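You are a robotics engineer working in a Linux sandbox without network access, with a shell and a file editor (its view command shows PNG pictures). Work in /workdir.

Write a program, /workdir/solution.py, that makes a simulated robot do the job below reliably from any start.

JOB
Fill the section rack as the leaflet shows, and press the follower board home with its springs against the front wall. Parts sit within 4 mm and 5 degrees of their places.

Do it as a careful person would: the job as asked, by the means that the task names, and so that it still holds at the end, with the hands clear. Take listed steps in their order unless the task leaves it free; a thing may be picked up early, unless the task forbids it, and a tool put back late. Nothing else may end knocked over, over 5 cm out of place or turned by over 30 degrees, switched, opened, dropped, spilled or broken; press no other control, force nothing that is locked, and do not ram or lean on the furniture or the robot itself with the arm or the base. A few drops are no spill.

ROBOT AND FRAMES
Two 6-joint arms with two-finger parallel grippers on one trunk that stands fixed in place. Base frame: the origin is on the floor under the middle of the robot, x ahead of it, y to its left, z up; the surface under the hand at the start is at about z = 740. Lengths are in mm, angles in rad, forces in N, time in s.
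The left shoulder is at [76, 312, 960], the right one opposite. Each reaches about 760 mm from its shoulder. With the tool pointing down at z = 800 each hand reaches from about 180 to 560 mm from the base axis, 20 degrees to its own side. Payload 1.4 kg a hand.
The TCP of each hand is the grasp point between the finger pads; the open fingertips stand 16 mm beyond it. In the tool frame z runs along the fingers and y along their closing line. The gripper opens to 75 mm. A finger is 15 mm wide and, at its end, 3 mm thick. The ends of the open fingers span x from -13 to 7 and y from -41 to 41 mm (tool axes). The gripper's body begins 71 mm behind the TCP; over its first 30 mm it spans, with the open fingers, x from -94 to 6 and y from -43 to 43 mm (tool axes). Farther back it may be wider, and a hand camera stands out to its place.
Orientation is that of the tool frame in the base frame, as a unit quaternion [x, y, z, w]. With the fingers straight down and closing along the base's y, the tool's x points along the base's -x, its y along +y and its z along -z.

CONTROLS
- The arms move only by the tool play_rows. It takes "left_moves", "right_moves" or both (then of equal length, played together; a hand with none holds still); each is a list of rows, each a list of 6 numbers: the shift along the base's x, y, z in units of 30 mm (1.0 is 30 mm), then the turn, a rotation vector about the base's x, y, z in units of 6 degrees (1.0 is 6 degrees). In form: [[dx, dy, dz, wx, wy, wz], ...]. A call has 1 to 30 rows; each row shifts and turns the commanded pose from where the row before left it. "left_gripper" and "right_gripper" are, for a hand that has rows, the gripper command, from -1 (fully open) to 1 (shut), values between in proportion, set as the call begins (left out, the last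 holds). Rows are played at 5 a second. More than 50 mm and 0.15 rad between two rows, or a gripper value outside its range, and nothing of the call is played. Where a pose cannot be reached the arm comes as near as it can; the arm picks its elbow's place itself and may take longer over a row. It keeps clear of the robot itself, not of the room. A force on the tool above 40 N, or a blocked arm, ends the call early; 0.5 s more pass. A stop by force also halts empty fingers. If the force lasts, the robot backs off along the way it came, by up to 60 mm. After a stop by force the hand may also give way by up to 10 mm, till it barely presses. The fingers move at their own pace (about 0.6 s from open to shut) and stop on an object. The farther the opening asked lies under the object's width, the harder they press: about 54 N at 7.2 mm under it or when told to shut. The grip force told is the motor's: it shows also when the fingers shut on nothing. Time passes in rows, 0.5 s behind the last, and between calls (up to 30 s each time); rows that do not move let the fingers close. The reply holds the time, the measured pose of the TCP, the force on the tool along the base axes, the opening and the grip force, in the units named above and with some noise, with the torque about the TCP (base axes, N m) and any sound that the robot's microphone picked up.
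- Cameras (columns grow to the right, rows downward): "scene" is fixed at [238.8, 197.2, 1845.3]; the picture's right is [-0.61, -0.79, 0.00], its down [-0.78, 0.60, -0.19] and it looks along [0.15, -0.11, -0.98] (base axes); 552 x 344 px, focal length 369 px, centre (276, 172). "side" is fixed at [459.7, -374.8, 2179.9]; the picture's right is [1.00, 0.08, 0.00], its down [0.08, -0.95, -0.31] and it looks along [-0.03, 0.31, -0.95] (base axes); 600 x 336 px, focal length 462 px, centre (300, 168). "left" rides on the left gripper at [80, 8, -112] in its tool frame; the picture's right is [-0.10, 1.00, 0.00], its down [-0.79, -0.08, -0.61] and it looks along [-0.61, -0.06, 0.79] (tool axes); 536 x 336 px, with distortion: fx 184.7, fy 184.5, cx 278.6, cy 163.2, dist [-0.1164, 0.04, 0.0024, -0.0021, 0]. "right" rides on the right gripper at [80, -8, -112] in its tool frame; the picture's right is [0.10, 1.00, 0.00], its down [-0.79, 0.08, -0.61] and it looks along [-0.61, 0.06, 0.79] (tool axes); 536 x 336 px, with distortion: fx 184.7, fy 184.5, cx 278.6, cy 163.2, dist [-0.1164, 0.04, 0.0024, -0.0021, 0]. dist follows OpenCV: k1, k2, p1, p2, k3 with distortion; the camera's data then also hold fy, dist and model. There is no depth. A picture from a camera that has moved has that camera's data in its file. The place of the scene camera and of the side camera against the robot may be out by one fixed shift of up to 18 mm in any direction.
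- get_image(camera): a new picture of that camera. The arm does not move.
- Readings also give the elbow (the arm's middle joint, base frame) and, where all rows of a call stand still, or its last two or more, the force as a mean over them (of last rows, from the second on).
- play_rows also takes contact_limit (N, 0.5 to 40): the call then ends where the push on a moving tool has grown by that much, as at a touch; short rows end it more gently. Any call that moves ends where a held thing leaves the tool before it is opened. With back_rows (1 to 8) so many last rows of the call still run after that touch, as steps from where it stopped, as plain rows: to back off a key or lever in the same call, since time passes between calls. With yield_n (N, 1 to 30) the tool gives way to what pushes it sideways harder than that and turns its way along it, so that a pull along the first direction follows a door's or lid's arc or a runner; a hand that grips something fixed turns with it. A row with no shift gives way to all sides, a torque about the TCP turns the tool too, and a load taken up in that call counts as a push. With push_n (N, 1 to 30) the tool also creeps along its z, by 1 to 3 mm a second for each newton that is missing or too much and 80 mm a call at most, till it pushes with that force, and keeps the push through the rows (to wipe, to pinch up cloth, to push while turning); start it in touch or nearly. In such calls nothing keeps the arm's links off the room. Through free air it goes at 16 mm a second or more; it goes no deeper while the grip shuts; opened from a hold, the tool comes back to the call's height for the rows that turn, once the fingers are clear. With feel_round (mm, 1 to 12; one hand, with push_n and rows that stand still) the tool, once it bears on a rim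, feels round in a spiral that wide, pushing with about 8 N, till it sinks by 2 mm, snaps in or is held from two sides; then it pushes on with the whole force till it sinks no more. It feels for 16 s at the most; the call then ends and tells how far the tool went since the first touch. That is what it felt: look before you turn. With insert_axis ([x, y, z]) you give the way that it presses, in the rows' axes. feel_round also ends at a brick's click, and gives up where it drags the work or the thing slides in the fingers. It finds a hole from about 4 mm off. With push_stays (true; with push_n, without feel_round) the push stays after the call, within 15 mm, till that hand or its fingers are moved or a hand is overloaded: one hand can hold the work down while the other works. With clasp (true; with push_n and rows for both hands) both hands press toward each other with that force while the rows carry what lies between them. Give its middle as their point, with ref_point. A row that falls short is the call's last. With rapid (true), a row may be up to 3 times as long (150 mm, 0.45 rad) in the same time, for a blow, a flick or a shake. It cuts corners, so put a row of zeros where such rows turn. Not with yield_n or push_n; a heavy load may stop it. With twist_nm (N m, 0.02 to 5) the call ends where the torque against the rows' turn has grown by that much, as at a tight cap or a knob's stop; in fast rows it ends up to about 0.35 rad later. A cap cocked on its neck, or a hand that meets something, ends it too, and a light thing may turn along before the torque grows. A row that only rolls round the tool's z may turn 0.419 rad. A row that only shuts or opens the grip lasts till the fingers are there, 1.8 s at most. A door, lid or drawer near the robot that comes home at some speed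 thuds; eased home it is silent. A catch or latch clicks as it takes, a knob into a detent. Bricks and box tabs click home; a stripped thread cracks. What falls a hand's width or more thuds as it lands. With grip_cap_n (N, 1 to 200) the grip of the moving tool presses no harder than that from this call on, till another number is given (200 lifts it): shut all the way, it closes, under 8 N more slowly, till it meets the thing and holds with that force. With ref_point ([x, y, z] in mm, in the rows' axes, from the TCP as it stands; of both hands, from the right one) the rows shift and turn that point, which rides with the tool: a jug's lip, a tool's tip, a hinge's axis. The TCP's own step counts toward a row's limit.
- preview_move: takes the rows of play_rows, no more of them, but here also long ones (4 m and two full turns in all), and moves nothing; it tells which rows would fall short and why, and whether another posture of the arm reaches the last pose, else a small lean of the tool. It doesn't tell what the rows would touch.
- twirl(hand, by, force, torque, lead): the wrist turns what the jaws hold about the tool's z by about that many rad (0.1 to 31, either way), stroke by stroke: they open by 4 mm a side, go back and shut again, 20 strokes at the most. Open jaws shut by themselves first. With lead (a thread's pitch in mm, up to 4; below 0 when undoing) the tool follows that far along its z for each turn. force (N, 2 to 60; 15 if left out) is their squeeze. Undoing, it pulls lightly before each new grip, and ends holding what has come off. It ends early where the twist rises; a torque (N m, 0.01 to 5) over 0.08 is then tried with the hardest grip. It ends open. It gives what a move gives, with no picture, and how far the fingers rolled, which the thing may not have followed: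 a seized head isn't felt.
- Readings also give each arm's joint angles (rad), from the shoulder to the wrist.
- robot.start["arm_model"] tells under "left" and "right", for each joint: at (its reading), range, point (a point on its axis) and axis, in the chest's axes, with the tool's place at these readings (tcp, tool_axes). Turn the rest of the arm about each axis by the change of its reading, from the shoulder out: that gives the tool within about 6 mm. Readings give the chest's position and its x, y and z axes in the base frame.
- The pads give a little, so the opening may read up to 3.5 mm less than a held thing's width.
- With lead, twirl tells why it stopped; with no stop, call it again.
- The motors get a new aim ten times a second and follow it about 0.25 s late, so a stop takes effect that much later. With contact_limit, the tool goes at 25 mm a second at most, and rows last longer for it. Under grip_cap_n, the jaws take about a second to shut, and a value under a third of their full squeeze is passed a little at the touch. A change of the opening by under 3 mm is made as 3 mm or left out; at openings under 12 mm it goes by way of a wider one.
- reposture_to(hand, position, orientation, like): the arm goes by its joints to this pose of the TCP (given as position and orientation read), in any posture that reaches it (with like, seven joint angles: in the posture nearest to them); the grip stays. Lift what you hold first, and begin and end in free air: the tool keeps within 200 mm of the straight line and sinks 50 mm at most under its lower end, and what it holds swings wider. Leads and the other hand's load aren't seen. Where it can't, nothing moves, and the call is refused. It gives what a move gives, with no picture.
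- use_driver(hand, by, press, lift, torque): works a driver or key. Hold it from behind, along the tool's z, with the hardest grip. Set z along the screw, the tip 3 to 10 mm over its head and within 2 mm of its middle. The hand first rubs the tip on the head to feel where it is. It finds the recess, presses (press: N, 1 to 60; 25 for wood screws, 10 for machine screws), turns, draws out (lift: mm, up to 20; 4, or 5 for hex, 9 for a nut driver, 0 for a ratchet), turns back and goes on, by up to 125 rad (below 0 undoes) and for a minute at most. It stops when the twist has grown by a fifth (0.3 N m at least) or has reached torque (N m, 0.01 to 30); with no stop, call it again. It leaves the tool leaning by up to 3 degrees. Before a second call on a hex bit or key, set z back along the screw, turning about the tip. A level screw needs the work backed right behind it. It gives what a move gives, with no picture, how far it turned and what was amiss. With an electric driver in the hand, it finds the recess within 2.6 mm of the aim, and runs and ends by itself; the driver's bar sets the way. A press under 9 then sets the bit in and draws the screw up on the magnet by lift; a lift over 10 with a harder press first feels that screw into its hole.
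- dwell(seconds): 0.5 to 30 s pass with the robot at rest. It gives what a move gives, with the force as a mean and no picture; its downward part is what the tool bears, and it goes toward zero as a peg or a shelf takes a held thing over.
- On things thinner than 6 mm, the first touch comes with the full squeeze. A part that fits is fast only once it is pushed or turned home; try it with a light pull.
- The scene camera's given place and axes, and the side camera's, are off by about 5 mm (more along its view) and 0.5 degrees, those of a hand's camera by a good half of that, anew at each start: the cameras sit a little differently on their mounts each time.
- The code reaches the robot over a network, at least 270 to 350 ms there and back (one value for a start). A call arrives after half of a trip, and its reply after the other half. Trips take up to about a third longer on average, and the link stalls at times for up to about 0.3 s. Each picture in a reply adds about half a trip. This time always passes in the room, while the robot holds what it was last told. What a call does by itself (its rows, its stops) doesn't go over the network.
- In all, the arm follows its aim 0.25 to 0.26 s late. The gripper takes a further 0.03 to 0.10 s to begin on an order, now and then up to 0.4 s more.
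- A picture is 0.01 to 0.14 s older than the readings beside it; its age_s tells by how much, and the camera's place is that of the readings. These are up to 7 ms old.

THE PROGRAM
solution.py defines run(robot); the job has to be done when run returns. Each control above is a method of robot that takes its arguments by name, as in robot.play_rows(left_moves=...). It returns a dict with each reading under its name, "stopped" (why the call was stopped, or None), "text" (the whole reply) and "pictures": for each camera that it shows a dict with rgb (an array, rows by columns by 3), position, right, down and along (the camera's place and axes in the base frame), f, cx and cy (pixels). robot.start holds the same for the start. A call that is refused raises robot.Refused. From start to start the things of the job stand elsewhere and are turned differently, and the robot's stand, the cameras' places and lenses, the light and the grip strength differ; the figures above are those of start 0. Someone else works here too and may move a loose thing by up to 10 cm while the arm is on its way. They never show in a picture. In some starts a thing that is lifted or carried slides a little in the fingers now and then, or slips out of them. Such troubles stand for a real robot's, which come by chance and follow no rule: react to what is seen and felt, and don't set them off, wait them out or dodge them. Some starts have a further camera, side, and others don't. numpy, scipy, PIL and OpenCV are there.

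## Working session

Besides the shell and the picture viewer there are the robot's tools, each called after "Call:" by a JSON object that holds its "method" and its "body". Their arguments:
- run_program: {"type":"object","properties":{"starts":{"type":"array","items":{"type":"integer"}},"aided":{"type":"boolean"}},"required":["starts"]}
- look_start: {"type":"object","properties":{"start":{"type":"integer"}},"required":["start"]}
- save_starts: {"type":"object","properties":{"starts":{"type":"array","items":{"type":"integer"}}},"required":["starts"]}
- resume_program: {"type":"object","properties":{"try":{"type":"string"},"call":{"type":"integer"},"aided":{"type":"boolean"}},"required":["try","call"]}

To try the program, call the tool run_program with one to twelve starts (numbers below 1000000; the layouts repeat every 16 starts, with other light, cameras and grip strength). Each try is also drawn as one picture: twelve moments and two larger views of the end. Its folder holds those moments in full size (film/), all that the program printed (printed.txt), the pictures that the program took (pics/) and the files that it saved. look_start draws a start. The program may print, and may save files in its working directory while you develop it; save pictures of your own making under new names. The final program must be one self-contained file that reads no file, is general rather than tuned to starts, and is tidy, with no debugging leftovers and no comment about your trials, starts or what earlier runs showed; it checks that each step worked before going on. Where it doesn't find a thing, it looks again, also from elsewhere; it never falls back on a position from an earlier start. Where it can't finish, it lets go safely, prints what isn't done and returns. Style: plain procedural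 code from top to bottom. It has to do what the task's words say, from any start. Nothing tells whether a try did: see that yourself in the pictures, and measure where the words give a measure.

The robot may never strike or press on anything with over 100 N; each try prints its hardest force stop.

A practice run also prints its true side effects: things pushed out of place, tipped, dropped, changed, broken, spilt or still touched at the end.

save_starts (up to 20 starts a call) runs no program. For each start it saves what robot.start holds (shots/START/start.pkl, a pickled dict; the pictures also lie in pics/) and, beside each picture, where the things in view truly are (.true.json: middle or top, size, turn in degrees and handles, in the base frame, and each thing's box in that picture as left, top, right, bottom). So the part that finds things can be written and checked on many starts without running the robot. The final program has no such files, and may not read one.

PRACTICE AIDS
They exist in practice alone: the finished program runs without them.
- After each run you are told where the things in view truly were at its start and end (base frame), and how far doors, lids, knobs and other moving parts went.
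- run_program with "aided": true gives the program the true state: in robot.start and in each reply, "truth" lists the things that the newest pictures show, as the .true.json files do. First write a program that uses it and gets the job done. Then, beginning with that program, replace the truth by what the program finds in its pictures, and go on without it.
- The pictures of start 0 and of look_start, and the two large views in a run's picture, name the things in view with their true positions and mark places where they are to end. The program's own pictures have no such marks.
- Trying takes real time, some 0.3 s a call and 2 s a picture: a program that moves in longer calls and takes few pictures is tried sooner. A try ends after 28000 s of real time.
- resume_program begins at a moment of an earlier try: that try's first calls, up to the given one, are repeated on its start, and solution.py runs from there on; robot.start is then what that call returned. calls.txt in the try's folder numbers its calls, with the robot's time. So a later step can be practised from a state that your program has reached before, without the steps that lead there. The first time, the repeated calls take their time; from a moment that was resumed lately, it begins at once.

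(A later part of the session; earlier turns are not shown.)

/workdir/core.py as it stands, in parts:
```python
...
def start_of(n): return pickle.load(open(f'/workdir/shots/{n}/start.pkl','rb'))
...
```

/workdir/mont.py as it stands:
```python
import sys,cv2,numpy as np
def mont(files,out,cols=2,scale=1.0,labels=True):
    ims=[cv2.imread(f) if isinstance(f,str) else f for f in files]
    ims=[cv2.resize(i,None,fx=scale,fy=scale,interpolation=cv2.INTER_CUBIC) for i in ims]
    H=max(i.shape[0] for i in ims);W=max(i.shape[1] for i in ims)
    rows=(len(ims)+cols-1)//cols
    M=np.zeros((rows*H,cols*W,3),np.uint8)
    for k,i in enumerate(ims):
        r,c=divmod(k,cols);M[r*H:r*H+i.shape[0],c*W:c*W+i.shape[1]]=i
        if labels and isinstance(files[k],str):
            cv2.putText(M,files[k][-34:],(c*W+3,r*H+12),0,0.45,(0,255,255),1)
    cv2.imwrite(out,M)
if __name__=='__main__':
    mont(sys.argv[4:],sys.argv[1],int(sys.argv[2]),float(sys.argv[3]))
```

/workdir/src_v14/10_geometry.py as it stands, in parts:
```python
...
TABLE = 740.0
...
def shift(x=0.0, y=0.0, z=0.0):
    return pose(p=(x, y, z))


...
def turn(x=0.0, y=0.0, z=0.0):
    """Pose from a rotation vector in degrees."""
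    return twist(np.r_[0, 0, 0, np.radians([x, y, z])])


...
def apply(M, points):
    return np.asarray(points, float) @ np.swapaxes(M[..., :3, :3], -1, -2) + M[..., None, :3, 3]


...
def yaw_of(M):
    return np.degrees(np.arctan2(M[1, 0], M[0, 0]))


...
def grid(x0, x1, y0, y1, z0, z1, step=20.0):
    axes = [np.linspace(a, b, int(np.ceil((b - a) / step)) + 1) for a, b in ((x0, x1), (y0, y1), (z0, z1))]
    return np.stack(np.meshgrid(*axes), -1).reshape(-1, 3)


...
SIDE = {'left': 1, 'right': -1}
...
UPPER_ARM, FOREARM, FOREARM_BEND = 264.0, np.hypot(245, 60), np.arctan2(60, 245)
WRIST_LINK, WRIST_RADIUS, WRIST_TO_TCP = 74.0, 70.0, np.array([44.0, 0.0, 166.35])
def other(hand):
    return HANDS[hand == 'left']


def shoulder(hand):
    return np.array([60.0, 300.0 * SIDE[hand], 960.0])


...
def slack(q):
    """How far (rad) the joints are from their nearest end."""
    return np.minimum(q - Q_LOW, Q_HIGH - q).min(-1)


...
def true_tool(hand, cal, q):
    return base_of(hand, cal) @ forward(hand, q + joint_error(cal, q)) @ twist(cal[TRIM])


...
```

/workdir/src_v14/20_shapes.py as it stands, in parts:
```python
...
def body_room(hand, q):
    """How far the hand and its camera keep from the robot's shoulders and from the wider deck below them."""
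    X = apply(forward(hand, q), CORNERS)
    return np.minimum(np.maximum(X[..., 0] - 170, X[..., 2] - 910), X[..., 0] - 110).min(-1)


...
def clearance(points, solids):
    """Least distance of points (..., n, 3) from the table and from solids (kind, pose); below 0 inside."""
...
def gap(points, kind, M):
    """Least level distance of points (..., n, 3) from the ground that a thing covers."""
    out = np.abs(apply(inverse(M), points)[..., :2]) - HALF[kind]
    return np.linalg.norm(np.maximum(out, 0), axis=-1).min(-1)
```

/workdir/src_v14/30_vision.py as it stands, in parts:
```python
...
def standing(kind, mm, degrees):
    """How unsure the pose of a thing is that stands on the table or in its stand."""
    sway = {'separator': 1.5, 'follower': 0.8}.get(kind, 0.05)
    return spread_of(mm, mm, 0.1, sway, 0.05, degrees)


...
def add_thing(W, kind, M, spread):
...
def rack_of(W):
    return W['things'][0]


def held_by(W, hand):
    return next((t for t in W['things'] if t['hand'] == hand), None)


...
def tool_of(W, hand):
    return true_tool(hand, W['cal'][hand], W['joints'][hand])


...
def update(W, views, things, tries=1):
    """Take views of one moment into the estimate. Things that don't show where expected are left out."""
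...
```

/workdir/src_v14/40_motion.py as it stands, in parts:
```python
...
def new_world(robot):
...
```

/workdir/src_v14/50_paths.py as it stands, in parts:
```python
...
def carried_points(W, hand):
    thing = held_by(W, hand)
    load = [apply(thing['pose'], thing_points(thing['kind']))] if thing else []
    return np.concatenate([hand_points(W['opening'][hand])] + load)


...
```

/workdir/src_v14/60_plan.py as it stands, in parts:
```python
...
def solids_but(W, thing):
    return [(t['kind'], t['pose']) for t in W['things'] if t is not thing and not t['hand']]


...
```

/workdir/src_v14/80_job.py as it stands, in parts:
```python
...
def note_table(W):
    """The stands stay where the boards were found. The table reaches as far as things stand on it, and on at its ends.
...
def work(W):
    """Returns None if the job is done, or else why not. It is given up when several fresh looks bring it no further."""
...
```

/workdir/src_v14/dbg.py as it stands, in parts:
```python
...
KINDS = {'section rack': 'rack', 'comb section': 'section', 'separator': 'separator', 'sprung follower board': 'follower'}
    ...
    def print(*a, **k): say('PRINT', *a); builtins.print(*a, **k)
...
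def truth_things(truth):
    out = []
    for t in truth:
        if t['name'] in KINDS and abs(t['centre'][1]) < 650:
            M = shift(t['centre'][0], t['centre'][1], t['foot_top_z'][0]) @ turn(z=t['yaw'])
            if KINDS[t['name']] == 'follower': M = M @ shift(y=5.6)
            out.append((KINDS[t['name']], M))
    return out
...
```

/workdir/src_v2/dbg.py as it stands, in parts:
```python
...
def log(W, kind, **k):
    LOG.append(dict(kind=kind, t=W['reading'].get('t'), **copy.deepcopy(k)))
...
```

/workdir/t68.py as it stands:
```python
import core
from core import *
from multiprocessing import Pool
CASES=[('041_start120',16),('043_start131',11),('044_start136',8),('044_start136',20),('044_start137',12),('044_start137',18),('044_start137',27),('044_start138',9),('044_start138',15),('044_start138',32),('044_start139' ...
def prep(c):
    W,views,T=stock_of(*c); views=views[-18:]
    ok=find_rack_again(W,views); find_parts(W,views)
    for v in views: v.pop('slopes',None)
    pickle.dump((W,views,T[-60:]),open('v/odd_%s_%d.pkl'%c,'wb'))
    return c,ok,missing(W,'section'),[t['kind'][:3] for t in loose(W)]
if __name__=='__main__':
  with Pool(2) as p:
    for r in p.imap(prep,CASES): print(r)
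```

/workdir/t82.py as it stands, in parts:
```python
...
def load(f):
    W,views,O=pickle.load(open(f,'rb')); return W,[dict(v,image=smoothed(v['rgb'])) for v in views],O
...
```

View /workdir/v/slip243.png

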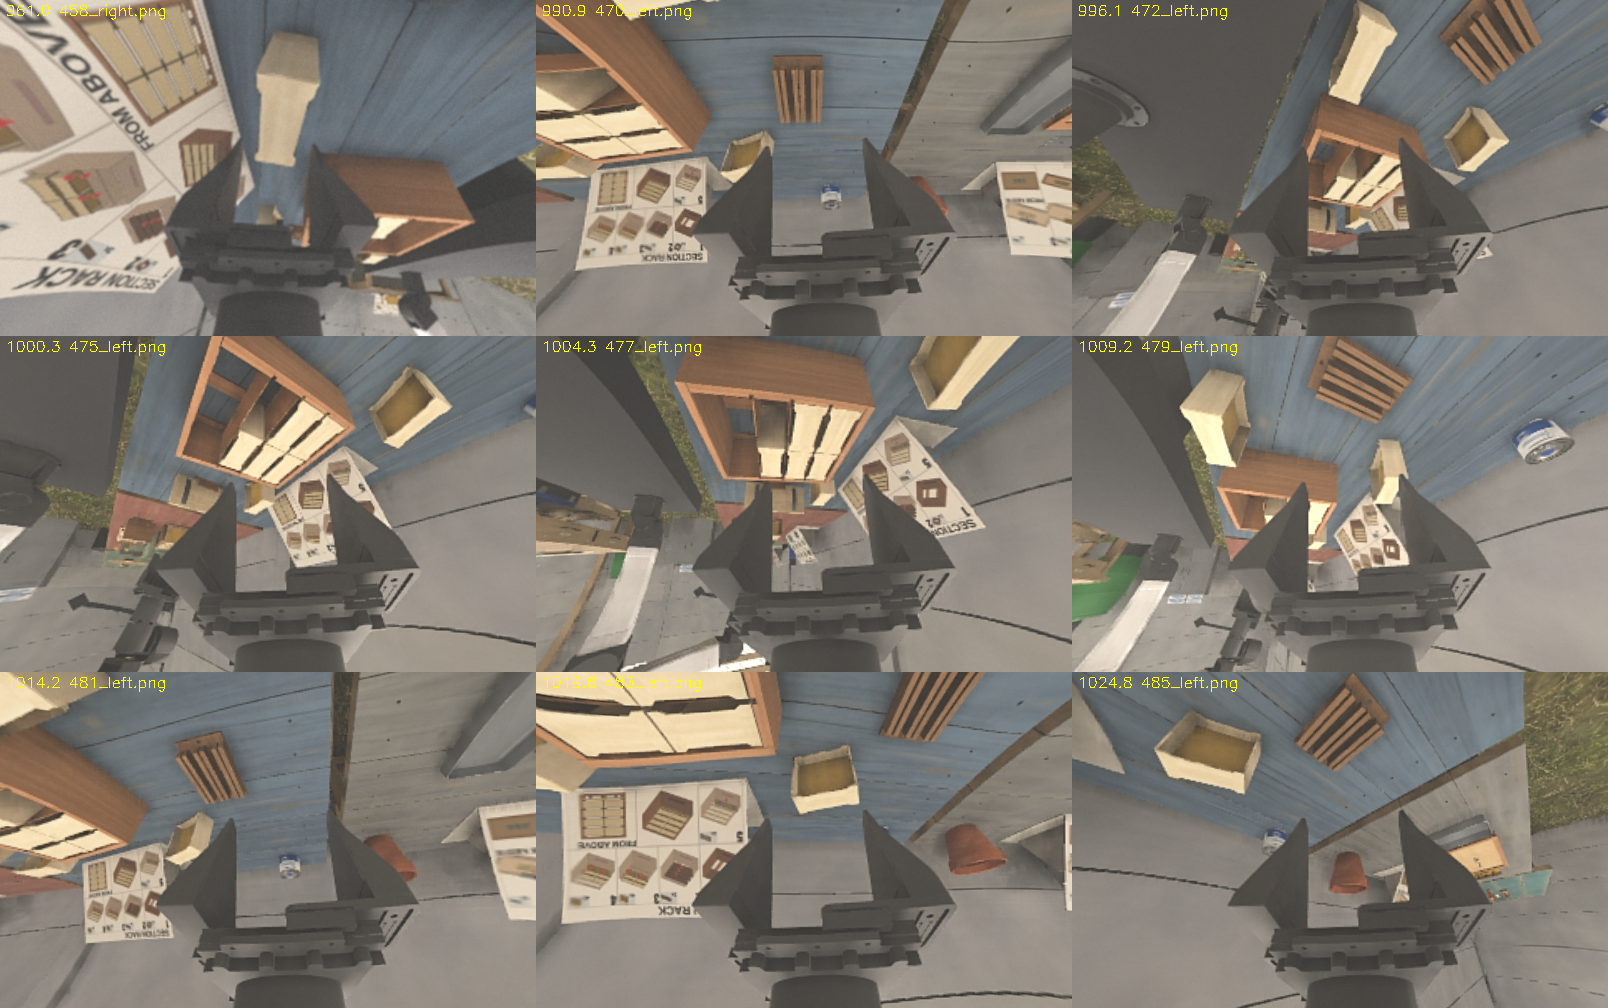

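```bash
cd /workdir && ls -lt *.py | head -30; for f in t8[0-7].py t9[0-3].py e8[0-4].py; do echo "=== $f"; head -c 420 $f; echo; done
```

```text
-rw-r--r-- 1 agent agent 103286 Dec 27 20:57 solution_v14.py
-rw-r--r-- 1 agent agent 103286 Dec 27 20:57 solution.py
-rw-r--r-- 1 agent agent    989 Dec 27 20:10 t93.py
-rw-r--r-- 1 agent agent   1081 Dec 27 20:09 t92.py
-rw-r--r-- 1 agent agent   1827 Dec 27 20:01 t91.py
-rw-r--r-- 1 agent agent 102437 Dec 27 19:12 solution_v13.py
-rw-r--r-- 1 agent agent   3074 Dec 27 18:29 e84.py
-rw-r--r-- 1 agent agent   1503 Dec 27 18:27 t90.py
-rw-r--r-- 1 agent agent    516 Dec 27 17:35 e83.py
-rw-r--r-- 1 agent agent   1378 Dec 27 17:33 e82.py
-rw-r--r-- 1 agent agent   3020 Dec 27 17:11 e81.py
-rw-r--r-- 1 agent agent   4542 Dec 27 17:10 e80.py
-rw-r--r-- 1 agent agent    711 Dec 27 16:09 t87.py
-rw-r--r-- 1 agent agent   1220 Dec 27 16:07 t86.py
-rw-r--r-- 1 agent agent   1193 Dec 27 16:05 t85.py
-rw-r--r-- 1 agent agent    915 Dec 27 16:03 t84.py
-rw-r--r-- 1 agent agent    843 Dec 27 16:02 t83.py
-rw-r--r-- 1 agent agent    968 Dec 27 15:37 t82.py
-rw-r--r-- 1 agent agent    773 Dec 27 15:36 t81.py
-rw-r--r-- 1 agent agent   2115 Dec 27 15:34 t80.py
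-rw-r--r-- 1 agent agent   2179 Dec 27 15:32 t79.py
-rw-r--r-- 1 agent agent   1502 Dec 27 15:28 t78.py
-rw-r--r-- 1 agent agent   1429 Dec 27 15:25 t77.py
-rw-r--r-- 1 agent agent    706 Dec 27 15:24 t76.py
-rw-r--r-- 1 agent agent    906 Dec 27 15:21 chk.py
-rw-r--r-- 1 agent agent  93410 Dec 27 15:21 solution_base052.py
-rw-r--r-- 1 agent agent    595 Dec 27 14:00 t73.py
-rw-r--r-- 1 agent agent   1414 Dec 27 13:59 t75.py
-rw-r--r-- 1 agent agent    670 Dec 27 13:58 t74.py
-rw-r--r-- 1 agent agent   5521 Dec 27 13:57 e74.py
=== t80.py
from t79 import *
P=dict(lam=2.0,n0=12000,keep=12,kids=40,nv=10)
for a in sys.argv[1:]:
    if '=' in a: P[a.split('=')[0]]=eval(a.split('=')[1])
def scattered(W, poses, count, mm, degrees):
    moves = W['random'].normal(size=(len(poses) * count, 6)) * spread_of(mm, mm, mm, degrees, degrees, degrees)
    M = about(0, moves[:, 3]) @ about(1, moves[:, 4]) @ about(2, moves[:, 5])
    M[:, :3, 3] = moves[:, :3]
    retu
=== t81.py
from t80 import *
ims=[]
for name in ('044_start137_9','043_start131_15','051_start158_8'):
    W,views,O=load('odd/%s.pkl'%name); combs=[comb_in(W,v) for v in views]
    s,p=comb_spots(W,views,combs,1)[0]; M,sc=tumbled(W,views,combs,p); add_thing(W,'leaning section',M,spread_of(3,3,3,3,3,2))
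    out=[]
    for v,c in zip(views,combs):
        X=apply(inverse(eye_of(W,v)),[O[0][0]]); uv=project(v,X)[0]
        if X[0
=== t82.py
import core
from core import *
from multiprocessing import Pool
def load(f):
    W,views,O=pickle.load(open(f,'rb')); return W,[dict(v,image=smoothed(v['rgb'])) for v in views],O
def job(f):
    W,views,O=load(f); t0=time.process_time(); out=[]
    while missing(W,'section') and find_fallen(W,views):
        t=W['things'][-1]; c=centre_of(W,t); o=min(O,key=lambda o:np.linalg.norm(c-o[0])); N=t['pose']@LIES[t['kind']]
=== t83.py
from core import *
def arm_line(hand,q):
    s=SIDE[hand]; heading,fore=-s*q[0],q[1]+q[2]-FOREARM_BEND; lean=np.pi-q[1]-q[2]-q[3]
    r=20+np.cumsum([UPPER_ARM*np.sin(q[1]),FOREARM*np.sin(fore),WRIST_LINK*np.sin(lean)]); z=np.cumsum([UPPER_ARM*np.cos(q[1]),FOREARM*np.cos(fore),-WRIST_LINK*np.cos(lean)])
    return np.c_[r*np.cos(heading),r*np.sin(heading),z]+shoulder(hand)
import re
W=state_of('051_start158',22)
for 
=== t84.py
import core
from core import *
from multiprocessing import Pool
def job(f):
    W,views,O=pickle.load(open(f,'rb')); out=[]; t0=time.process_time()
    W.setdefault('stands',[]); W['stands']=[('stand',M) for _,M in W['stands']]
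    if 'table' not in W or True:
        W['table']=np.array([205,-520]),np.array([max(rack_of(W)['pose'][0,3]+90,520),600])
    forget(W,loose(W,'section')[1:] if not any(gap([middle_of(t['ki
=== t85.py
import core
from core import *
from multiprocessing import Pool
def job(f):
    W,views,O=pickle.load(open(f,'rb')); out=[]; t0=time.process_time()
    W.setdefault('stands',[]); W['stands']=[('stand',M) for _,M in W['stands']]
    W['table']=np.array([205,-520]),np.array([max(rack_of(W)['pose'][0,3]+90,520),600])
    forget(W,loose(W,'section')[1:] if not any(gap([middle_of(t['kind'],t['pose'])],'rack',rack_of(W)['p
=== t86.py
from core import *
for name in ('043_start131_15','051_start158_8','044_start137_27'):
    W,views,O=pickle.load(open('odd2/%s.pkl'%name,'rb')); W['stands']=[('stand',M) for _,M in W['stands']]
    W['table']=np.array([205,-520]),np.array([max(rack_of(W)['pose'][0,3]+90,520),600])
    forget(W,loose(W,'section')[1:])
    print(name,[(t['kind'][:3],t['pose'][:2,3].round().tolist(),round(yaw_of(t['pose']))) for t in W[
=== t87.py
# a placed section is forgotten: is it found in its cell again?
import core
from core import *
from multiprocessing import Pool
def job(f):
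    W,views,O=pickle.load(open(f,'rb')); views=[dict(v,image=smoothed(v['rgb'])) for v in views]; t0=time.process_time()
    P=[t for t in placed(W) if t['kind']=='section']
    if not P: return
    t=P[-1]; c=centre_of(W,t); forget(W,[t]); ok=find_fallen(W,views); n=W['things'][
=== t90.py
import glob, re, numpy as np
rows = []
num = lambda s: np.array(s.split(), float)
for f in sorted(glob.glob('runs/0[3-5]*/out.txt')):
    L = open(f, errors='ignore').read().split('\n'); head = None
    for i, l in enumerate(L):
        if l.startswith('-- '): head = l
        m = re.match(r'\s+let go c \[(.*?)\] z ([-\d.]+)\.\.([-\d.]+) rot \[(.*?)\] open (\d+)', l)
        if m and head and head.startswith('-- sect
=== t91.py
import glob,re,sys,numpy as np
np.set_printoptions(suppress=True,linewidth=200,precision=1)
first=[];second=[];third=[]; att=[]
for f in glob.glob('/workdir/runs/%s*/out.txt'%sys.argv[1]):
    L=open(f,errors='ignore').read().split('\n'); stage=0; lastlined=None; n=0
    for i,l in enumerate(L):
        m=re.match(r'\s+lined\s+c \[(.*?)\] z (\S+)\.\.(\S+) ',l)
        if m: lastlined=float(m[2]); stage=0
        if (
=== t92.py
import glob,re,sys,numpy as np
np.set_printoptions(suppress=True,linewidth=200,precision=1)
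R=[]
for f in glob.glob('/workdir/runs/%s*/out.txt'%sys.argv[1]):
    if '065' in f or '066' in f: continue
    for l in open(f,errors='ignore'):
        m=re.match(r'-- separator .*\] (left|right) cost',l)
        if m: hand=m[1]
        m=re.match(r'\s+(\d+) enter_sep \S+ c \[(.*?)\] z (\S+)\.\.(\S+) rot \[(.*?)\] T \[(.*?)\
=== t93.py
import os; os.environ['OFFLINE']='1'
exec(open('solution.py').read())
W=pickle.load(open('runs/064_start210/s11.pkl','rb'))
for rack in (rack_of(W)['pose'], shift(400,150,740)@turn(z=-86), shift(400,-60,740)@turn(z=-96)):
  middle=apply(rack,[(0,0,130)])[0]; print(middle)
  busy=rack@arrival(W,'left','separator',STEPS[2][1][0])@pinch(0,0,86.5,180,5,0,20)
  room=cKDTree(apply(busy,hand_points(2)))
  for z in (1060,102
=== e80.py
from ed import sub, block
block('60_plan.py', 'def best_rack_move(W):', None, '') if False else None
s = open('src/60_plan.py').read()
i = s.index('def best_rack_move(W):')
s = s[:i] + '''def best_drag(W, goal, spare):
    """The cheapest way to take the rack by its rim and slide it to a goal."""
    rack, ways = rack_of(W), []
    for hand in free_hands(W):
        costs = RIMS['costs'] + sum(picking(W, hand, M @ RI
=== e81.py
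from ed import sub, block
sub('60_plan.py', """RIMS = grasp_set(11.5, [(turn(z=side) @ pinch(0, -out, RACK_HEIGHT, heading, lean, 0, 18), (lean / 20) ** 2)
                        for (side, out), heading, lean in product(((0, 119.5), (90, 115), (180, 119.5), (270, 115)), (0, 180), (0, -15, 15))])
""", """# The middles of the rack's rims, each with its y toward the inside.
RIM_FRAMES = [turn(z=side) @ shift(0, -out, 
=== e82.py
from ed import sub, block
sub('40_motion.py', '''def misses(M, goal, marks):
''', '''def shove(W, hand, goal):
    """Take the tool to a goal against a load, giving the soft joints as much lead as they have trailed, and relax there."""
    lag = np.zeros(6)
    for q in joints_for(hand, W['cal'][hand], between(tool_of(W, hand), goal, 8)):
        follow(W, hand, [q + lag])
        lag = np.clip(lag + 0.7 * (q - W['jo
=== e83.py
from ed import sub, block
sub('40_motion.py', "        lag = np.clip(lag + 0.7 * (q - W['joints'][hand]), -0.3, 0.3)\n", "        lag = np.clip(0.8 * lag + 0.8 * (q - W['joints'][hand]), -0.3, 0.3)\n")
sub('40_motion.py', "giving the soft joints as much lead as they have trailed, and relax there", "giving the soft joints more lead as they trail, and relax there")
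sub('60_plan.py', "pinch(0, -14, 0, heading, lean, 0, 
=== e84.py
from ed import sub, block
block('60_plan.py', 'def release_height(', 'def ways_in(', '''def release_height(W, thing, place, grasp, opening, tip=0):
    """The lowest height in the rack at which the fingers have room to let go of a part, or None."""
    heights = np.arange(place[2, 3], 36)
    tools = np.array([rack_of(W)['pose'] @ posed(thing['kind'], place, 0, 0, height, tip) @ grasp for height in heights])
    fits
```

```bash
cd /workdir && ls shots | wc -l; ls shots | tr '\n' ' '; ls shots/1 shots/1/pics; grep -l "random\|rng" t*.py e*.py | tr '\n' ' '; ls odd odd2 | head -30
```

```text
33
0 1 10 100 1000 1001 101 11 12 13 14 15 16 17 18 19 2 20 21 3 4 5 5002 5003 53 6 7 70004 70005 8 9 900006 900007 shots/1:
pics
start.pkl

shots/1/pics:
000_left.json
000_left.png
000_left.true.json
000_right.json
000_right.png
000_right.true.json
000_scene.json
000_scene.png
000_scene.true.json
000_side.json
000_side.png
000_side.true.json
t1.py t65.py t7.py t71.py t80.py e73.py e84.py odd:
041_start112_12.pkl
041_start120_16.pkl
041_start120_21.pkl
043_start131_11.pkl
043_start131_15.pkl
043_start131_30.pkl
044_start136_13.pkl
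044_start136_8.pkl
044_start137_12.pkl
044_start137_18.pkl
044_start137_27.pkl
044_start137_36.pkl
044_start137_9.pkl
044_start138_12.pkl
044_start138_15.pkl
044_start138_32.pkl
044_start138_9.pkl
044_start139_10.pkl
044_start140_12.pkl
044_start140_16.pkl
044_start140_28.pkl
044_start142_22.pkl
044_start143_13.pkl
051_start157_12.pkl
051_start157_30.pkl
051_start158_16.pkl
051_start158_8.pkl
051_start160_13.pkl
051_start160_8.pkl
```

```bash
cd /workdir && cat core.py; echo ======; cat t71.py; echo ======; cat t65.py
```

```text
import glob,os; os.environ["OFFLINE"]="1"
for _f in sorted(glob.glob('/workdir/src/[0-9]*.py'))+['/workdir/src/dbg.py']:
    exec(compile(open(_f).read(),_f,'exec'),globals())
from mont import mont
import json,sys
class FakeRobot:
    def __init__(s,start): s.start=start
def start_of(n): return pickle.load(open(f'/workdir/shots/{n}/start.pkl','rb'))
def truth_of(n): return truth_things(json.load(open(f'/workdir/shots/{n}/pics/000_side.true.json'))['things'])
def rundir(run): return sorted(glob.glob('/workdir/runs/%s'%run))[-1]
def look_of(run,n):
    """world, views, wanted and truth of a logged look"""
    e=pickle.load(open(rundir(run)+'/look_%03d.pkl'%n,'rb')); W=e['before']; W['truth']=e['truth']
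    return W,[dict(v,image=smoothed(v['rgb'])) for v in e['views']],[W['things'][k] for k in e['wanted']]
def stock_of(run,n=1):
    W,views,T=pickle.load(open(rundir(run)+'/stock_%d.pkl'%n,'rb'))
    return W,[dict(v,image=smoothed(v['rgb'])) for v in views],T
def state_of(run,n): return pickle.load(open(rundir(run)+'/s%d.pkl'%n,'rb'))
def rectify(W,v,M,x0,x1,y0,y1,k):
    xs,ys=np.meshgrid(np.arange(x0,x1,1/k),np.arange(y1,y0,-1/k))
    P=apply(inverse(eye_of(W,v))@M,np.c_[xs.ravel(),ys.ravel(),0*xs.ravel()])
    uv=project(v,P)[0].reshape(xs.shape+(2,)).astype(np.float32)
    return cv2.remap(v['rgb'][...,::-1],uv[...,0],uv[...,1],cv2.INTER_CUBIC)
def survey_of(n):
    W,views,T=pickle.load(open(glob.glob('/workdir/runs/01[78]_start%d/survey.pkl'%n)[0],'rb'))
    for v in views: v['image']=smoothed(v['rgb'])
    return W,views,truth_things(T)
======
import core
from core import *
from t68 import CASES
from multiprocessing import Pool
ASTRAY = (('section', 6), ('section', 110), ('lying section', 8), ('lying section', 104), ('lying section', 118))
def tumbled(W, views, kind, M):
    middle = shift(z=HEIGHT[kind] / 2)
    near = sorted(views, key=lambda view: -len(view_points(W, view, kind, M)))[:8]
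    for size in (1, 0.7, 0.5, 0.35, 0.2):
        moves = W['random'].normal(size=(500, 6)) * spread_of(10, 10, 8, 15, 15, 6) * size
        poses = M @ middle @ np.array([twist(v) for v in moves]) @ inverse(middle)
        scores = likeness(W, near, kind, poses, 5 * size)
        M = M @ middle @ twist(moves[np.argsort(-scores)[:10]].mean(0)) @ inverse(middle)
    return M
def view_points(W,view,kind,M):
    X=apply(inverse(eye_of(W,view))@M,SHAPES[kind]['points']); uv=project(view,X)[0]
    return X[(X[:,2]>20)&is_free(view,uv)&(np.linalg.norm(X,axis=1)<450)]
def job(c):
    W,views,T=pickle.load(open('v/odd_%s_%d.pkl'%c,'rb')); t0=time.process_time(); out=[]
    forget(W,[t for t in loose(W) if gap(t['pose'][None,:3,3],'rack',rack_of(W)['pose'])==0])
    TT={(tuple(t['centre']),t['tilt']) for t in T if t['name']=='comb section'}
    odd=[t for t in TT if min(np.linalg.norm(centre_of(W,x)-t[0]) for x in W['things'])>12]
    out.append('%s %s'%(c,odd))
    for kind,h in ASTRAY:
        for s,M in candidates(W,views,kind,2,1.0,h):
            if s<0.2: continue
            N=tumbled(W,views,kind,M)
            r=[trial_fit(W,views,kind,N@turn(z=a),spread_of(3,3,3,3,3,2)) for a in (0,90)[:1+(kind!='section')]]
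            N,count,share=max(r,key=lambda r:merit([r[1:]]))
            cc=apply(N,[(0,0,HEIGHT[kind]/2)])[0]; d=min([np.linalg.norm(cc-t[0]) for t in odd]+[999])
            if d<70 or share>0.42: out.append('     %s %d score %.2f d %.0f share %s n %d tilt %.0f'%(kind[:3],h,s,d,np.round([x[2] for x in r],2),count,np.degrees(np.arccos(N[2,2]))))
    return '\n'.join(out)+' %.0fs'%(time.process_time()-t0)
if __name__=='__main__':
  with Pool(2) as p:
    for r in p.imap(job,CASES): print(r)
======
import pickle,numpy as np,cv2
R=pickle.load(open('t64.pkl','rb')); ims=[]
for kind in ('section','follower','separator','tipped section','lying section',''):
    im=np.full((450,450,3),255,np.uint8)
    for v in range(1,10):
        cv2.line(im,(45*v,0),(45*v,450),(225,)*3); cv2.line(im,(0,45*v),(450,45*v),(225,)*3)
        cv2.putText(im,'.%d'%v,(45*v-8,445),0,.35,(0,0,0)); cv2.putText(im,'.%d'%v,(2,450-45*v),0,.35,(0,0,0))
    for x in R:
        if x[2]==kind: cv2.circle(im,(int(450*x[5]+np.random.uniform(-2,2)),int(450-450*x[7]+np.random.uniform(-2,2))),2,(0,160,0) if x[8]<9 else (0,150,255) if x[8]<60 else (0,0,255),-1)
    cv2.putText(im,kind+'  (x: top score, y: fit share)',(30,15),0,.45,(0,0,0)); cv2.rectangle(im,(0,0),(449,449),(0,0,0)); ims.append(im)
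cv2.imwrite('v/a.png',np.vstack([np.hstack(ims[:3]),np.hstack(ims[3:])]))
```

```bash
cd /workdir && python3 - <<'E'
from core import *
for n in range(16):
    T=[]
    for c in ('side','scene','left','right'):
        f=f'shots/{n}/pics/000_{c}.true.json' if n else f'start0/pics/000_{c}.true.json'
        f=f'shots/{n}/pics/000_{c}.true.json'
        if os.path.exists(f): T+=[t for t in json.load(open(f))['things'] if not any(t['centre']==x['centre'] for x in T)]
    th=truth_things(T)
    fol=[M for k,M in th if k=='follower'][0]; X,Y=round(fol[0,3]),round(fol[1,3]+359.6)
    r=[M for k,M in th if k=='rack'][0]
    S=sorted([(M[1,3]-Y>0,round(M[0,3]-X),round(M[1,3]-Y),round((yaw_of(M)+180)%180-90)) for k,M in th if k=='section'])
    print(n,X,Y,'rack',round(r[0,3]-X),round(r[1,3]-Y),round(yaw_of(r)),' '.join('%d,%d,%d'%s[1:] for s in S))
    print('      ',[(t['name'],[round(t['centre'][0]-X),round(t['centre'][1]-Y)],t['yaw']) for t in T if t['name'] not in KINDS and abs(t['centre'][1])<700])
E
cat shots/1/pics/000_side.true.json | head -c 1500
```

```text
0 475 50 rack 26 -19 3 -169,-125,-10 -72,-228,1 23,-223,10 173,-226,8 -176,241,22 -79,232,-7 33,230,9 150,192,23
       []
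1 475 100 rack 11 -23 -90 -177,-112,15 -73,-258,-12 12,-229,2 105,-223,-2 -146,168,-1 -77,210,4 1,235,8 86,232,-3
       []
2 475 50 rack 6 -13 -99 -172,-240,20 -32,-265,-5 42,-255,4 146,-227,-28 -169,227,11 -78,215,10 22,216,-3 128,223,24
       []
3 425 0 rack 23 -11 -81 -171,-197,86 -72,-228,4 30,-238,13 153,-240,-1 -188,223,10 -73,227,-2 4,204,9 145,219,21
       []
4 425 150 rack 15 -21 -89 -185,-249,-30 -76,-262,18 23,-229,0 114,-242,-13 -185,237,-7 -79,191,8 4,176,-14 117,194,63
       []
5 375 50 rack -15 -10 -90 -144,-187,51 -70,-216,0 19,-243,9 116,-230,-6 -180,212,9 -83,189,-6 4,220,14 88,236,-3
       [('leaflet', [266, 111], -98.0)]
6 425 150 rack -24 0 -86 -179,-243,-5 -85,-248,7 8,-235,4 126,-205,66 -175,252,-1 -82,206,6 1,204,-2 118,212,-27
       []
7 425 50 rack 26 4 -93 -193,-124,4 -78,-208,6 17,-251,17 151,-215,14 -192,183,14 -83,216,5 8,230,-1 75,215,0
       []
8 425 0 rack -19 -10 169 -202,-244,-2 -78,-263,5 45,-265,-8 120,-252,-3 -176,242,-65 -65,224,7 9,206,-1 85,227,-2
       []
9 475 100 rack 31 -22 -96 -192,-172,-18 -77,-245,-4 5,-226,0 86,-231,5 -184,230,-28 -71,226,-3 5,204,-3 81,221,2
       []
10 475 0 rack -34 -26 -86 -164,-272,-4 -73,-255,-10 17,-231,4 93,-246,-4 -165,223,0 -81,215,-3 0,210,3 89,188,0
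       []
11 425 100 rack 28 -17 -88 -210,-108,0 -77,-218,8 19,-263,32 170,-228,-85 -180,96,16 -79,189,4 17,222,4 116,214,-33
       []
12 525 -50 rack -30 -14 -86 -212,-191,4 -78,-220,-5 24,-253,-16 114,-233,9 -192,221,16 -76,201,-9 13,188,13 99,240,-13
       []
13 425 0 rack 6 11 -87 -180,-208,8 -91,-218,0 -5,-251,-3 81,-247,-9 -157,237,1 -79,226,2 11,223,-7 96,237,2
       []
14 425 -50 rack -25 1 -92 -184,-217,-8 -70,-253,4 14,-224,11 92,-250,0 -192,243,-3 -75,218,8 4,217,-4 80,235,-6
       []
15 525 100 rack -40 2 -94 -165,-245,-31 -69,-206,0 59,-230,3 150,-235,1 -174,228,0 -62,226,4 14,204,-4 160,130,1
       []
{"time_s": 0.0, "things": [{"name": "section rack", "centre": [486.0, 77.0, 798.0], "size": [242.0, 250.0, 116.0], "yaw": -90.0, "tilt": 0, "foot_top_z": [740.0, 856.0], "box": [212, 96, 317, 205]}, {"name": "separator", "centre": [475.0, 489.0, 792.0], "size": [226.0, 2.0, 88.0], "yaw": 0.0, "tilt": 1, "foot_top_z": [748.0, 836.0], "box": [277, 273, 355, 302]}, {"name": "separator", "centre": [475.0, 456.0, 792.0], "size": [226.0, 2.0, 88.0], "yaw": 0.0, "tilt": 1, "foot_top_z": [748.0, 836.0], "box": [273, 262, 351, 291]}, {"name": "separator", "centre": [475.0, 421.0, 792.0], "size": [226.0, 2.0, 88.0], "yaw": 0.0, "tilt": 1, "foot_top_z": [748.0, 836.0], "box": [270, 251, 347, 279]}, {"name": "comb section", "centre": [561.0, 332.0, 794.0], "size": [108.0, 48.0, 108.0], "yaw": -93.0, "tilt": 0, "foot_top_z": [740.0, 848.0], "box": [256, 223, 284, 265]}, {"name": "comb section", "centre": [580.0, -123.0, 794.0], "size": [108.0, 48.0, 108.0], "yaw": -92.0, "tilt": 0, "foot_top_z": [740.0, 848.0], "box": [203, 75, 233, 121]}, {"name": "comb section", "centre": [476.0, 335.0, 794.0], "size": [108.0, 48.0, 108.0], "yaw": -82.0, "tilt": 0, "foot_top_z": [740.0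, 848.0], "box": [283, 214, 315, 257]}, {"name": "comb section", "centre": [487.0, -129.0, 794.0], "size": [108.0, 48.0, 108.0], "yaw": -88.0, "tilt": 0, "foot_top_z": [740.0, 848.0], "box": [232, 63, 263, 111]}, {"name": "comb section", "centre": [398.0, 310.0, 794.0], "size": [108.0, 48.0, 108.0], "yaw": -86.0, "tilt": 0
```

```bash
cd /workdir && nproc && cat > dry.py <<'E'
# kinematic dry run of the whole job on synthetic layouts (no physics, no pictures)
import os; os.environ['OMP_NUM_THREADS']=os.environ['OPENBLAS_NUM_THREADS']='1'
import core
from core import *
from multiprocessing import Pool
G=core.__dict__
CALS=[pickle.load(open(f,'rb'))['cal'] for f in sorted(glob.glob('runs/06[28]*/s9.pkl'))]
def layout(seed):
    r=np.random.default_rng(seed); X=r.choice([375,425,475,525]); Y=r.choice([-100,-50,0,50,100,150])
    yaw=-90+r.normal()*5 if r.random()<0.55 else r.uniform(-180,180)
    rack=shift(X+r.uniform(-42,42),Y+r.uniform(-28,15),TABLE)@turn(z=yaw)
    T=[('rack',rack)]+[('separator',shift(X,Y+y,TABLE+8)) for y in (389,356,321)]+[('follower',shift(X,Y-359.6,TABLE+8)@turn(z=180))]
    for x0,s in product((-78,10,-175,105),(1,-1)):
        for k in range(2000):
            far=1+k/60; out=abs(x0)>90; wild=out and r.random()<0.3
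            x=x0+r.normal()*(12+10*(x0>90))*far+(x0>90)*wild*40; y=s*(228+r.normal()*20*far-wild*r.uniform(0,130))
            M=shift(X+x,Y+y,TABLE)@turn(z=-90+(r.uniform(-90,90) if out and r.random()<0.3 else r.normal()*10))
            if -215<x<175 and M[0,3]>190 and abs(y)<275 and all(gap(apply(M,grid(-54,54,-24,24,0,0,5)),k2,N)>(20 if k2!='section' else 12) for k2,N in T): break
        else: return layout(seed+100000)
        T.append(('section',M))
    return X,Y,T
def arm_points(hand,q):
    s=SIDE[hand]; heading,fore=-s*q[0],q[1]+q[2]-FOREARM_BEND; lean=np.pi-q[1]-q[2]-q[3]
    r=20+np.cumsum([UPPER_ARM*np.sin(q[1]),FOREARM*np.sin(fore),WRIST_LINK*np.sin(lean)]); z=np.cumsum([UPPER_ARM*np.cos(q[1]),FOREARM*np.cos(fore),-WRIST_LINK*np.cos(lean)])
    P=np.c_[r*np.cos(heading),r*np.sin(heading),z]+shoulder(hand)
    return np.r_[np.linspace(P[0],P[1],9),P[2:]]
ORIG={k:G[k] for k in ('grab','push','need','insert','travel')}
def dry(seed,verbose=False):
    X,Y,T=layout(seed); log=[]; t0=time.process_time(); warn=[]; state={'travel':False}
    def follow(W,hand,path,learn=False):
        o=other(hand); held=held_by(W,hand)
        if state['travel']:
            pts=carried_points(W,hand); tools=true_tool(hand,W['cal'][hand],np.array(path)[3:])
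            if len(tools):
                P=apply(tools,pts); c=clearance(P,solids_but(W,held)).min()
                d=cKDTree(apply(tool_of(W,o),carried_points(W,o))).query(P.reshape(-1,3))[0].min()
                if c<1: warn.append('hit%.0f@%d'%(c,len(log)))
                if d<15: warn.append('hands%.0f@%d'%(d,len(log)))
                if body_room(hand,np.array(path)).min()<-12: warn.append('body%.0f@%d'%(body_room(hand,np.array(path)).min(),len(log)))
                if np.degrees(slack(np.array(path)).min())<-1: warn.append('limit%.0f@%d'%(np.degrees(slack(np.array(path)).min()),len(log)))
        W['joints'][hand]=np.array(path[-1])
    def travel(W,*a):
        state['travel']=True
        try: ORIG['travel'](W,*a)
        finally: state['travel']=False
    def take_stock(W):
        if not W['things']:
            for k,M in T: add_thing(W,k,M,standing(k,1,1))
            note_table(W)
    def grab(W,way):
        log.append('%s%s%.0f'%(way['thing']['kind'][:3],way['hand'][0].upper(),way['cost'])); ORIG['grab'](W,way)
    def push(W,way):
        log.append('push%s%.0f'%(way['hand'][0].upper(),way['cost'])); ORIG['push'](W,way)
    def insert(W,*a):
        log[-1]+='*'; ORIG['insert'](W,*a)
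    def need(c,why):
        if not c: log.append('\n      !!'+why+' in '+'>'.join(x.name for x in traceback.extract_stack() if x.name in G and x.name not in('need',))[-60:])
        ORIG['need'](c,why)
    def set_grip(W,hand,opening): W['opening'][hand]=opening or (held_by(W,hand) or {}).get('width',10)
    G.update(follow=follow,travel=travel,take_stock=take_stock,grab=grab,push=push,insert=insert,need=need,set_grip=set_grip,anchor=lambda W,h:None,look=lambda *a,**k:None,is_gripping=lambda *a:True,print=lambda *a:None)
    class R: Refused=KeyboardInterrupt; start=start_of(1)
    W=new_world(R); W['cal']=copy.deepcopy(CALS[seed%len(CALS)])
    try: reason=work(W)
    except Exception: reason=traceback.format_exc()[-500:]
    rack=rack_of(W); off=np.linalg.norm((rack['pose']-T[0][1])[:2,3])
    return dict(seed=seed,reason=reason,W=W,T=T,text='%d (%d,%d) rack %.0f,%.0f,%.0f %s | %s | off %.0f %s %.0fs'%(seed,X,Y,*T[0][1][:2,3],yaw_of(T[0][1]),'OK' if reason is None else 'FAIL '+reason,' '.join(log),off,' '.join(warn),time.process_time()-t0))
def job(seed): return dry(seed)['text']
if __name__=='__main__':
    seeds=eval(sys.argv[1])
    with Pool(int(os.environ.get('N',2))) as p:
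        for r in p.imap(job,seeds): builtins.print(r,flush=True)
E
timeout 560 python3 dry.py 'range(24)'
```

```text
2
0 (525,50) rack 484,57,-87 OK | racL7 sepL2* sepL0* sepL0* secL1* secL5* secL0* secL2* secR1* secR3* secL3* secR7 secL0* folR0* pushL0 | off 17  12s
1 (425,50) rack 463,35,-128 OK | secL0 racL7 secL1 secL1 secL4 racL6 sepL4* sepL0* sepL0* secR1* secL1* secL1* secL1* secL0* secL1* secR1* secR2 secL0* folR3* pushL0 | off 42  24s
2 (525,-50) rack 491,-52,-92 OK | racR7 sepL4* sepL1* sepL0* secR1* secL4* secR1* secR2* secL0* secL2* secR5* secL6 secR0* folR0* pushL0 pushL0 | off 0 hit1@12 15s
3 (525,-100) rack 532,-124,-88 FAIL no hand can push the rack back | secL1 secL2 secL6 racR8 secL1 racR6 sepL5* sepL1* sepL1* secR1* secR5* secR0* secR3* secL1* secL2* secL0* secR4* folR0* pushR0 
      !!no hand can push the rack back in run>work>take_rack_back>best_push 
      !!no hand can push the rack back in run>work>take_rack_back>best_push 
      !!no hand can push the rack back in run>work>take_rack_back>best_push 
      !!no hand can push the rack back in run>work>take_rack_back>best_push 
      !!no hand can push the rack back in run>work>take_rack_back>best_push | off 84  59s
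4 (475,150) rack 440,148,-82 OK | racL6 sepL0* sepL0* sepL0* secL0* secL1* secL0* secL0* secL0* secL0* secR0* secR3* folR1* pushL0 | off 11  11s
5 (475,100) rack 457,74,6 OK | racL7 sepL0* sepL0* sepL0* secL0* secL0* secL0* secL1* secL0* secL2* secR0* secR6* folR7 folL3* pushL0 | off 6  13s
6 (425,50) rack 414,64,-103 OK | racL6 sepL0* sepL0* sepL0* secL1* secR2* secL0* secL1* secL0* secL1* secR0* secR3* folR0* pushL0 | off 9  10s
7 (525,50) rack 502,35,99 FAIL no follower can be brought to its place | secL1 racL8 sepL0* sepL0* sepL1* secL0* secL0* secL0* secL1* secL2* secR2 secL2* secR2 secL1* secL8 secL7* 
      !!no follower can be brought to its place in run>work>fill_rack>fetch>pick_up 
      !!no follower can be brought to its place in run>work>fill_rack>fetch>pick_up 
      !!no follower can be brought to its place in run>work>fill_rack>fetch>pick_up 
      !!no follower can be brought to its place in run>work>fill_rack>fetch>pick_up 
      !!no follower can be brought to its place in run>work>fill_rack>fetch>pick_up | off 72  22s
8 (475,-50) rack 499,-41,-65 OK | secR1 racR8 sepL1* sepL1* sepL1* secL1* secR4* secL1* secR1* secR0* secL1* secR1* secL5* folR1* pushR0 | off 6  19s
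9 (425,150) rack 448,153,-98 OK | racL7 sepL0* sepL0* sepL0* secL0* secL0* secL0* secL0* secL0* secL0* secL1* secR2* folR2* pushL0 | off 9  13s
10 (525,150) rack 496,144,-94 OK | racL8 sepL2* sepL0* sepL0* secL1* secL1* secL0* secL1* secL1* secL4* secR1* secR5 secL0* folR2* pushL0 | off 5  14s
11 (375,-100) rack 335,-122,-84 OK | sepL2* sepL1* sepL1* secR0* secR1* secR0* secR0* secL0* secL2* secR3* secR4* folR0* | off 0  4s
12 (475,-50) rack 448,-63,-112 FAIL no separator can be brought to its place | racL7 
      !!no separator can be brought to its place in run>work>fill_rack>fetch>pick_up 
      !!no separator can be brought to its place in run>work>fill_rack>fetch>pick_up 
      !!no separator can be brought to its place in run>work>fill_rack>fetch>pick_up 
      !!no separator can be brought to its place in run>work>fill_rack>fetch>pick_up | off 45  7s
13 (525,150) rack 505,125,112 FAIL no follower can be brought to its place | racL8 sepL0* sepL0* sepL0* secL0* secL0* secL0* secL1* secL1* secL2* secR3 secL1* secL8 secL3* 
      !!no follower can be brought to its place in run>work>fill_rack>fetch>pick_up 
      !!no follower can be brought to its place in run>work>fill_rack>fetch>pick_up 
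      !!no follower can be brought to its place in run>work>fill_rack>fetch>pick_up 
      !!no follower can be brought to its place in run>work>fill_rack>fetch>pick_up 
      !!no follower can be brought to its place in run>work>fill_rack>fetch>pick_up | off 63  17s
14 (375,100) rack 405,100,-98 OK | sepL0* sepL0* sepL0* secL1* secL1* secL0* secL1* secR1* secL2* secR0* secR4 secL0* folR1* | off 0  7s
15 (525,100) rack 487,97,-56 OK | secL1 racL8 sepL1* sepL0* sepL0* secL0* secL2* secL0* secL1* secL4* secL6* secR3 secL0* secR5 secL0* folR6 folL3* pushL0 | off 6  15s
16 (475,50) rack 462,49,-85 OK | racL7 sepL1* sepL0* sepL0* secL1* secL3* secL0* secL1* secR0* secR1* secL4* secR6 secL0* folR0* pushL0 | off 13  14s
17 (475,150) rack 464,131,-93 OK | racL7 sepL0* sepL0* sepL0* secL0* secL1* secL0* secL0* secL0* secL1* secR0* secR3* folR1* pushL0 | off 25  18s
18 (525,0) rack 490,14,-79 OK | racR7 sepL2* sepL1* sepL1* secL2* secR6* secR1* secL2* secR0* secL1* secR4 secR0* secL6 secR0* folR0* pushR0 | off 8  14s
19 (475,0) rack 438,-15,-81 OK | racL7 sepL1* sepL1* sepL0* secR0* secL2* secR0* secL1* secR0* secL1* secL1* secR2* folR0* pushL0 | off 9  10s
20 (525,-50) rack 527,-60,-83 OK | secR0 racR8 sepL3* sepL2* sepL1* secL3* secR5* secR0* secR3* secL1* secR1* secL1* secR4 secR0* folR0* pushR0 | off 12  27s
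21 (425,100) rack 390,99,76 FAIL no follower can be brought to its place | racL6 sepL0* sepL0* sepL0* secL0* secL0* secL0* secR1* secR1* secL1* secR3* secR6 secL2* 
      !!no follower can be brought to its place in run>work>fill_rack>fetch>pick_up 
      !!no follower can be brought to its place in run>work>fill_rack>fetch>pick_up 
      !!no follower can be brought to its place in run>work>fill_rack>fetch>pick_up 
      !!no follower can be brought to its place in run>work>fill_rack>fetch>pick_up 
      !!no follower can be brought to its place in run>work>fill_rack>fetch>pick_up | off 28  10s
22 (525,0) rack 538,-8,-97 FAIL no hand can push the rack back | secL1 secL1 racL9 secL2 secL2 racL6 sepL9* sepL1* sepL0* secL3* secL3* secL1* secR1 secL0* secR2* secR2 secL0* secL4* secR6 secL0* folR2* pushL0 
      !!no hand can push the rack back in run>work>take_rack_back>best_push 
      !!no hand can push the rack back in run>work>take_rack_back>best_push 
      !!no hand can push the rack back in run>work>take_rack_back>best_push 
      !!no hand can push the rack back in run>work>take_rack_back>best_push 
      !!no hand can push the rack back in run>work>take_rack_back>best_push | off 108  43s
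23 (375,100) rack 343,100,-134 FAIL no section can be brought to its place | sepL1* sepL0* sepL0* secR0* secL0* secL0* secL0* secR1* secL2* secL3 secL2* 
      !!no section can be brought to its place in run>work>fill_rack>fetch>pick_up 
      !!no section can be brought to its place in run>work>fill_rack>fetch>pick_up 
      !!no section can be brought to its place in run>work>fill_rack>fetch>pick_up 
      !!no section can be brought to its place in run>work>fill_rack>fetch>pick_up 
      !!no section can be brought to its place in run>work>fill_rack>fetch>pick_up | off 0  9s
```

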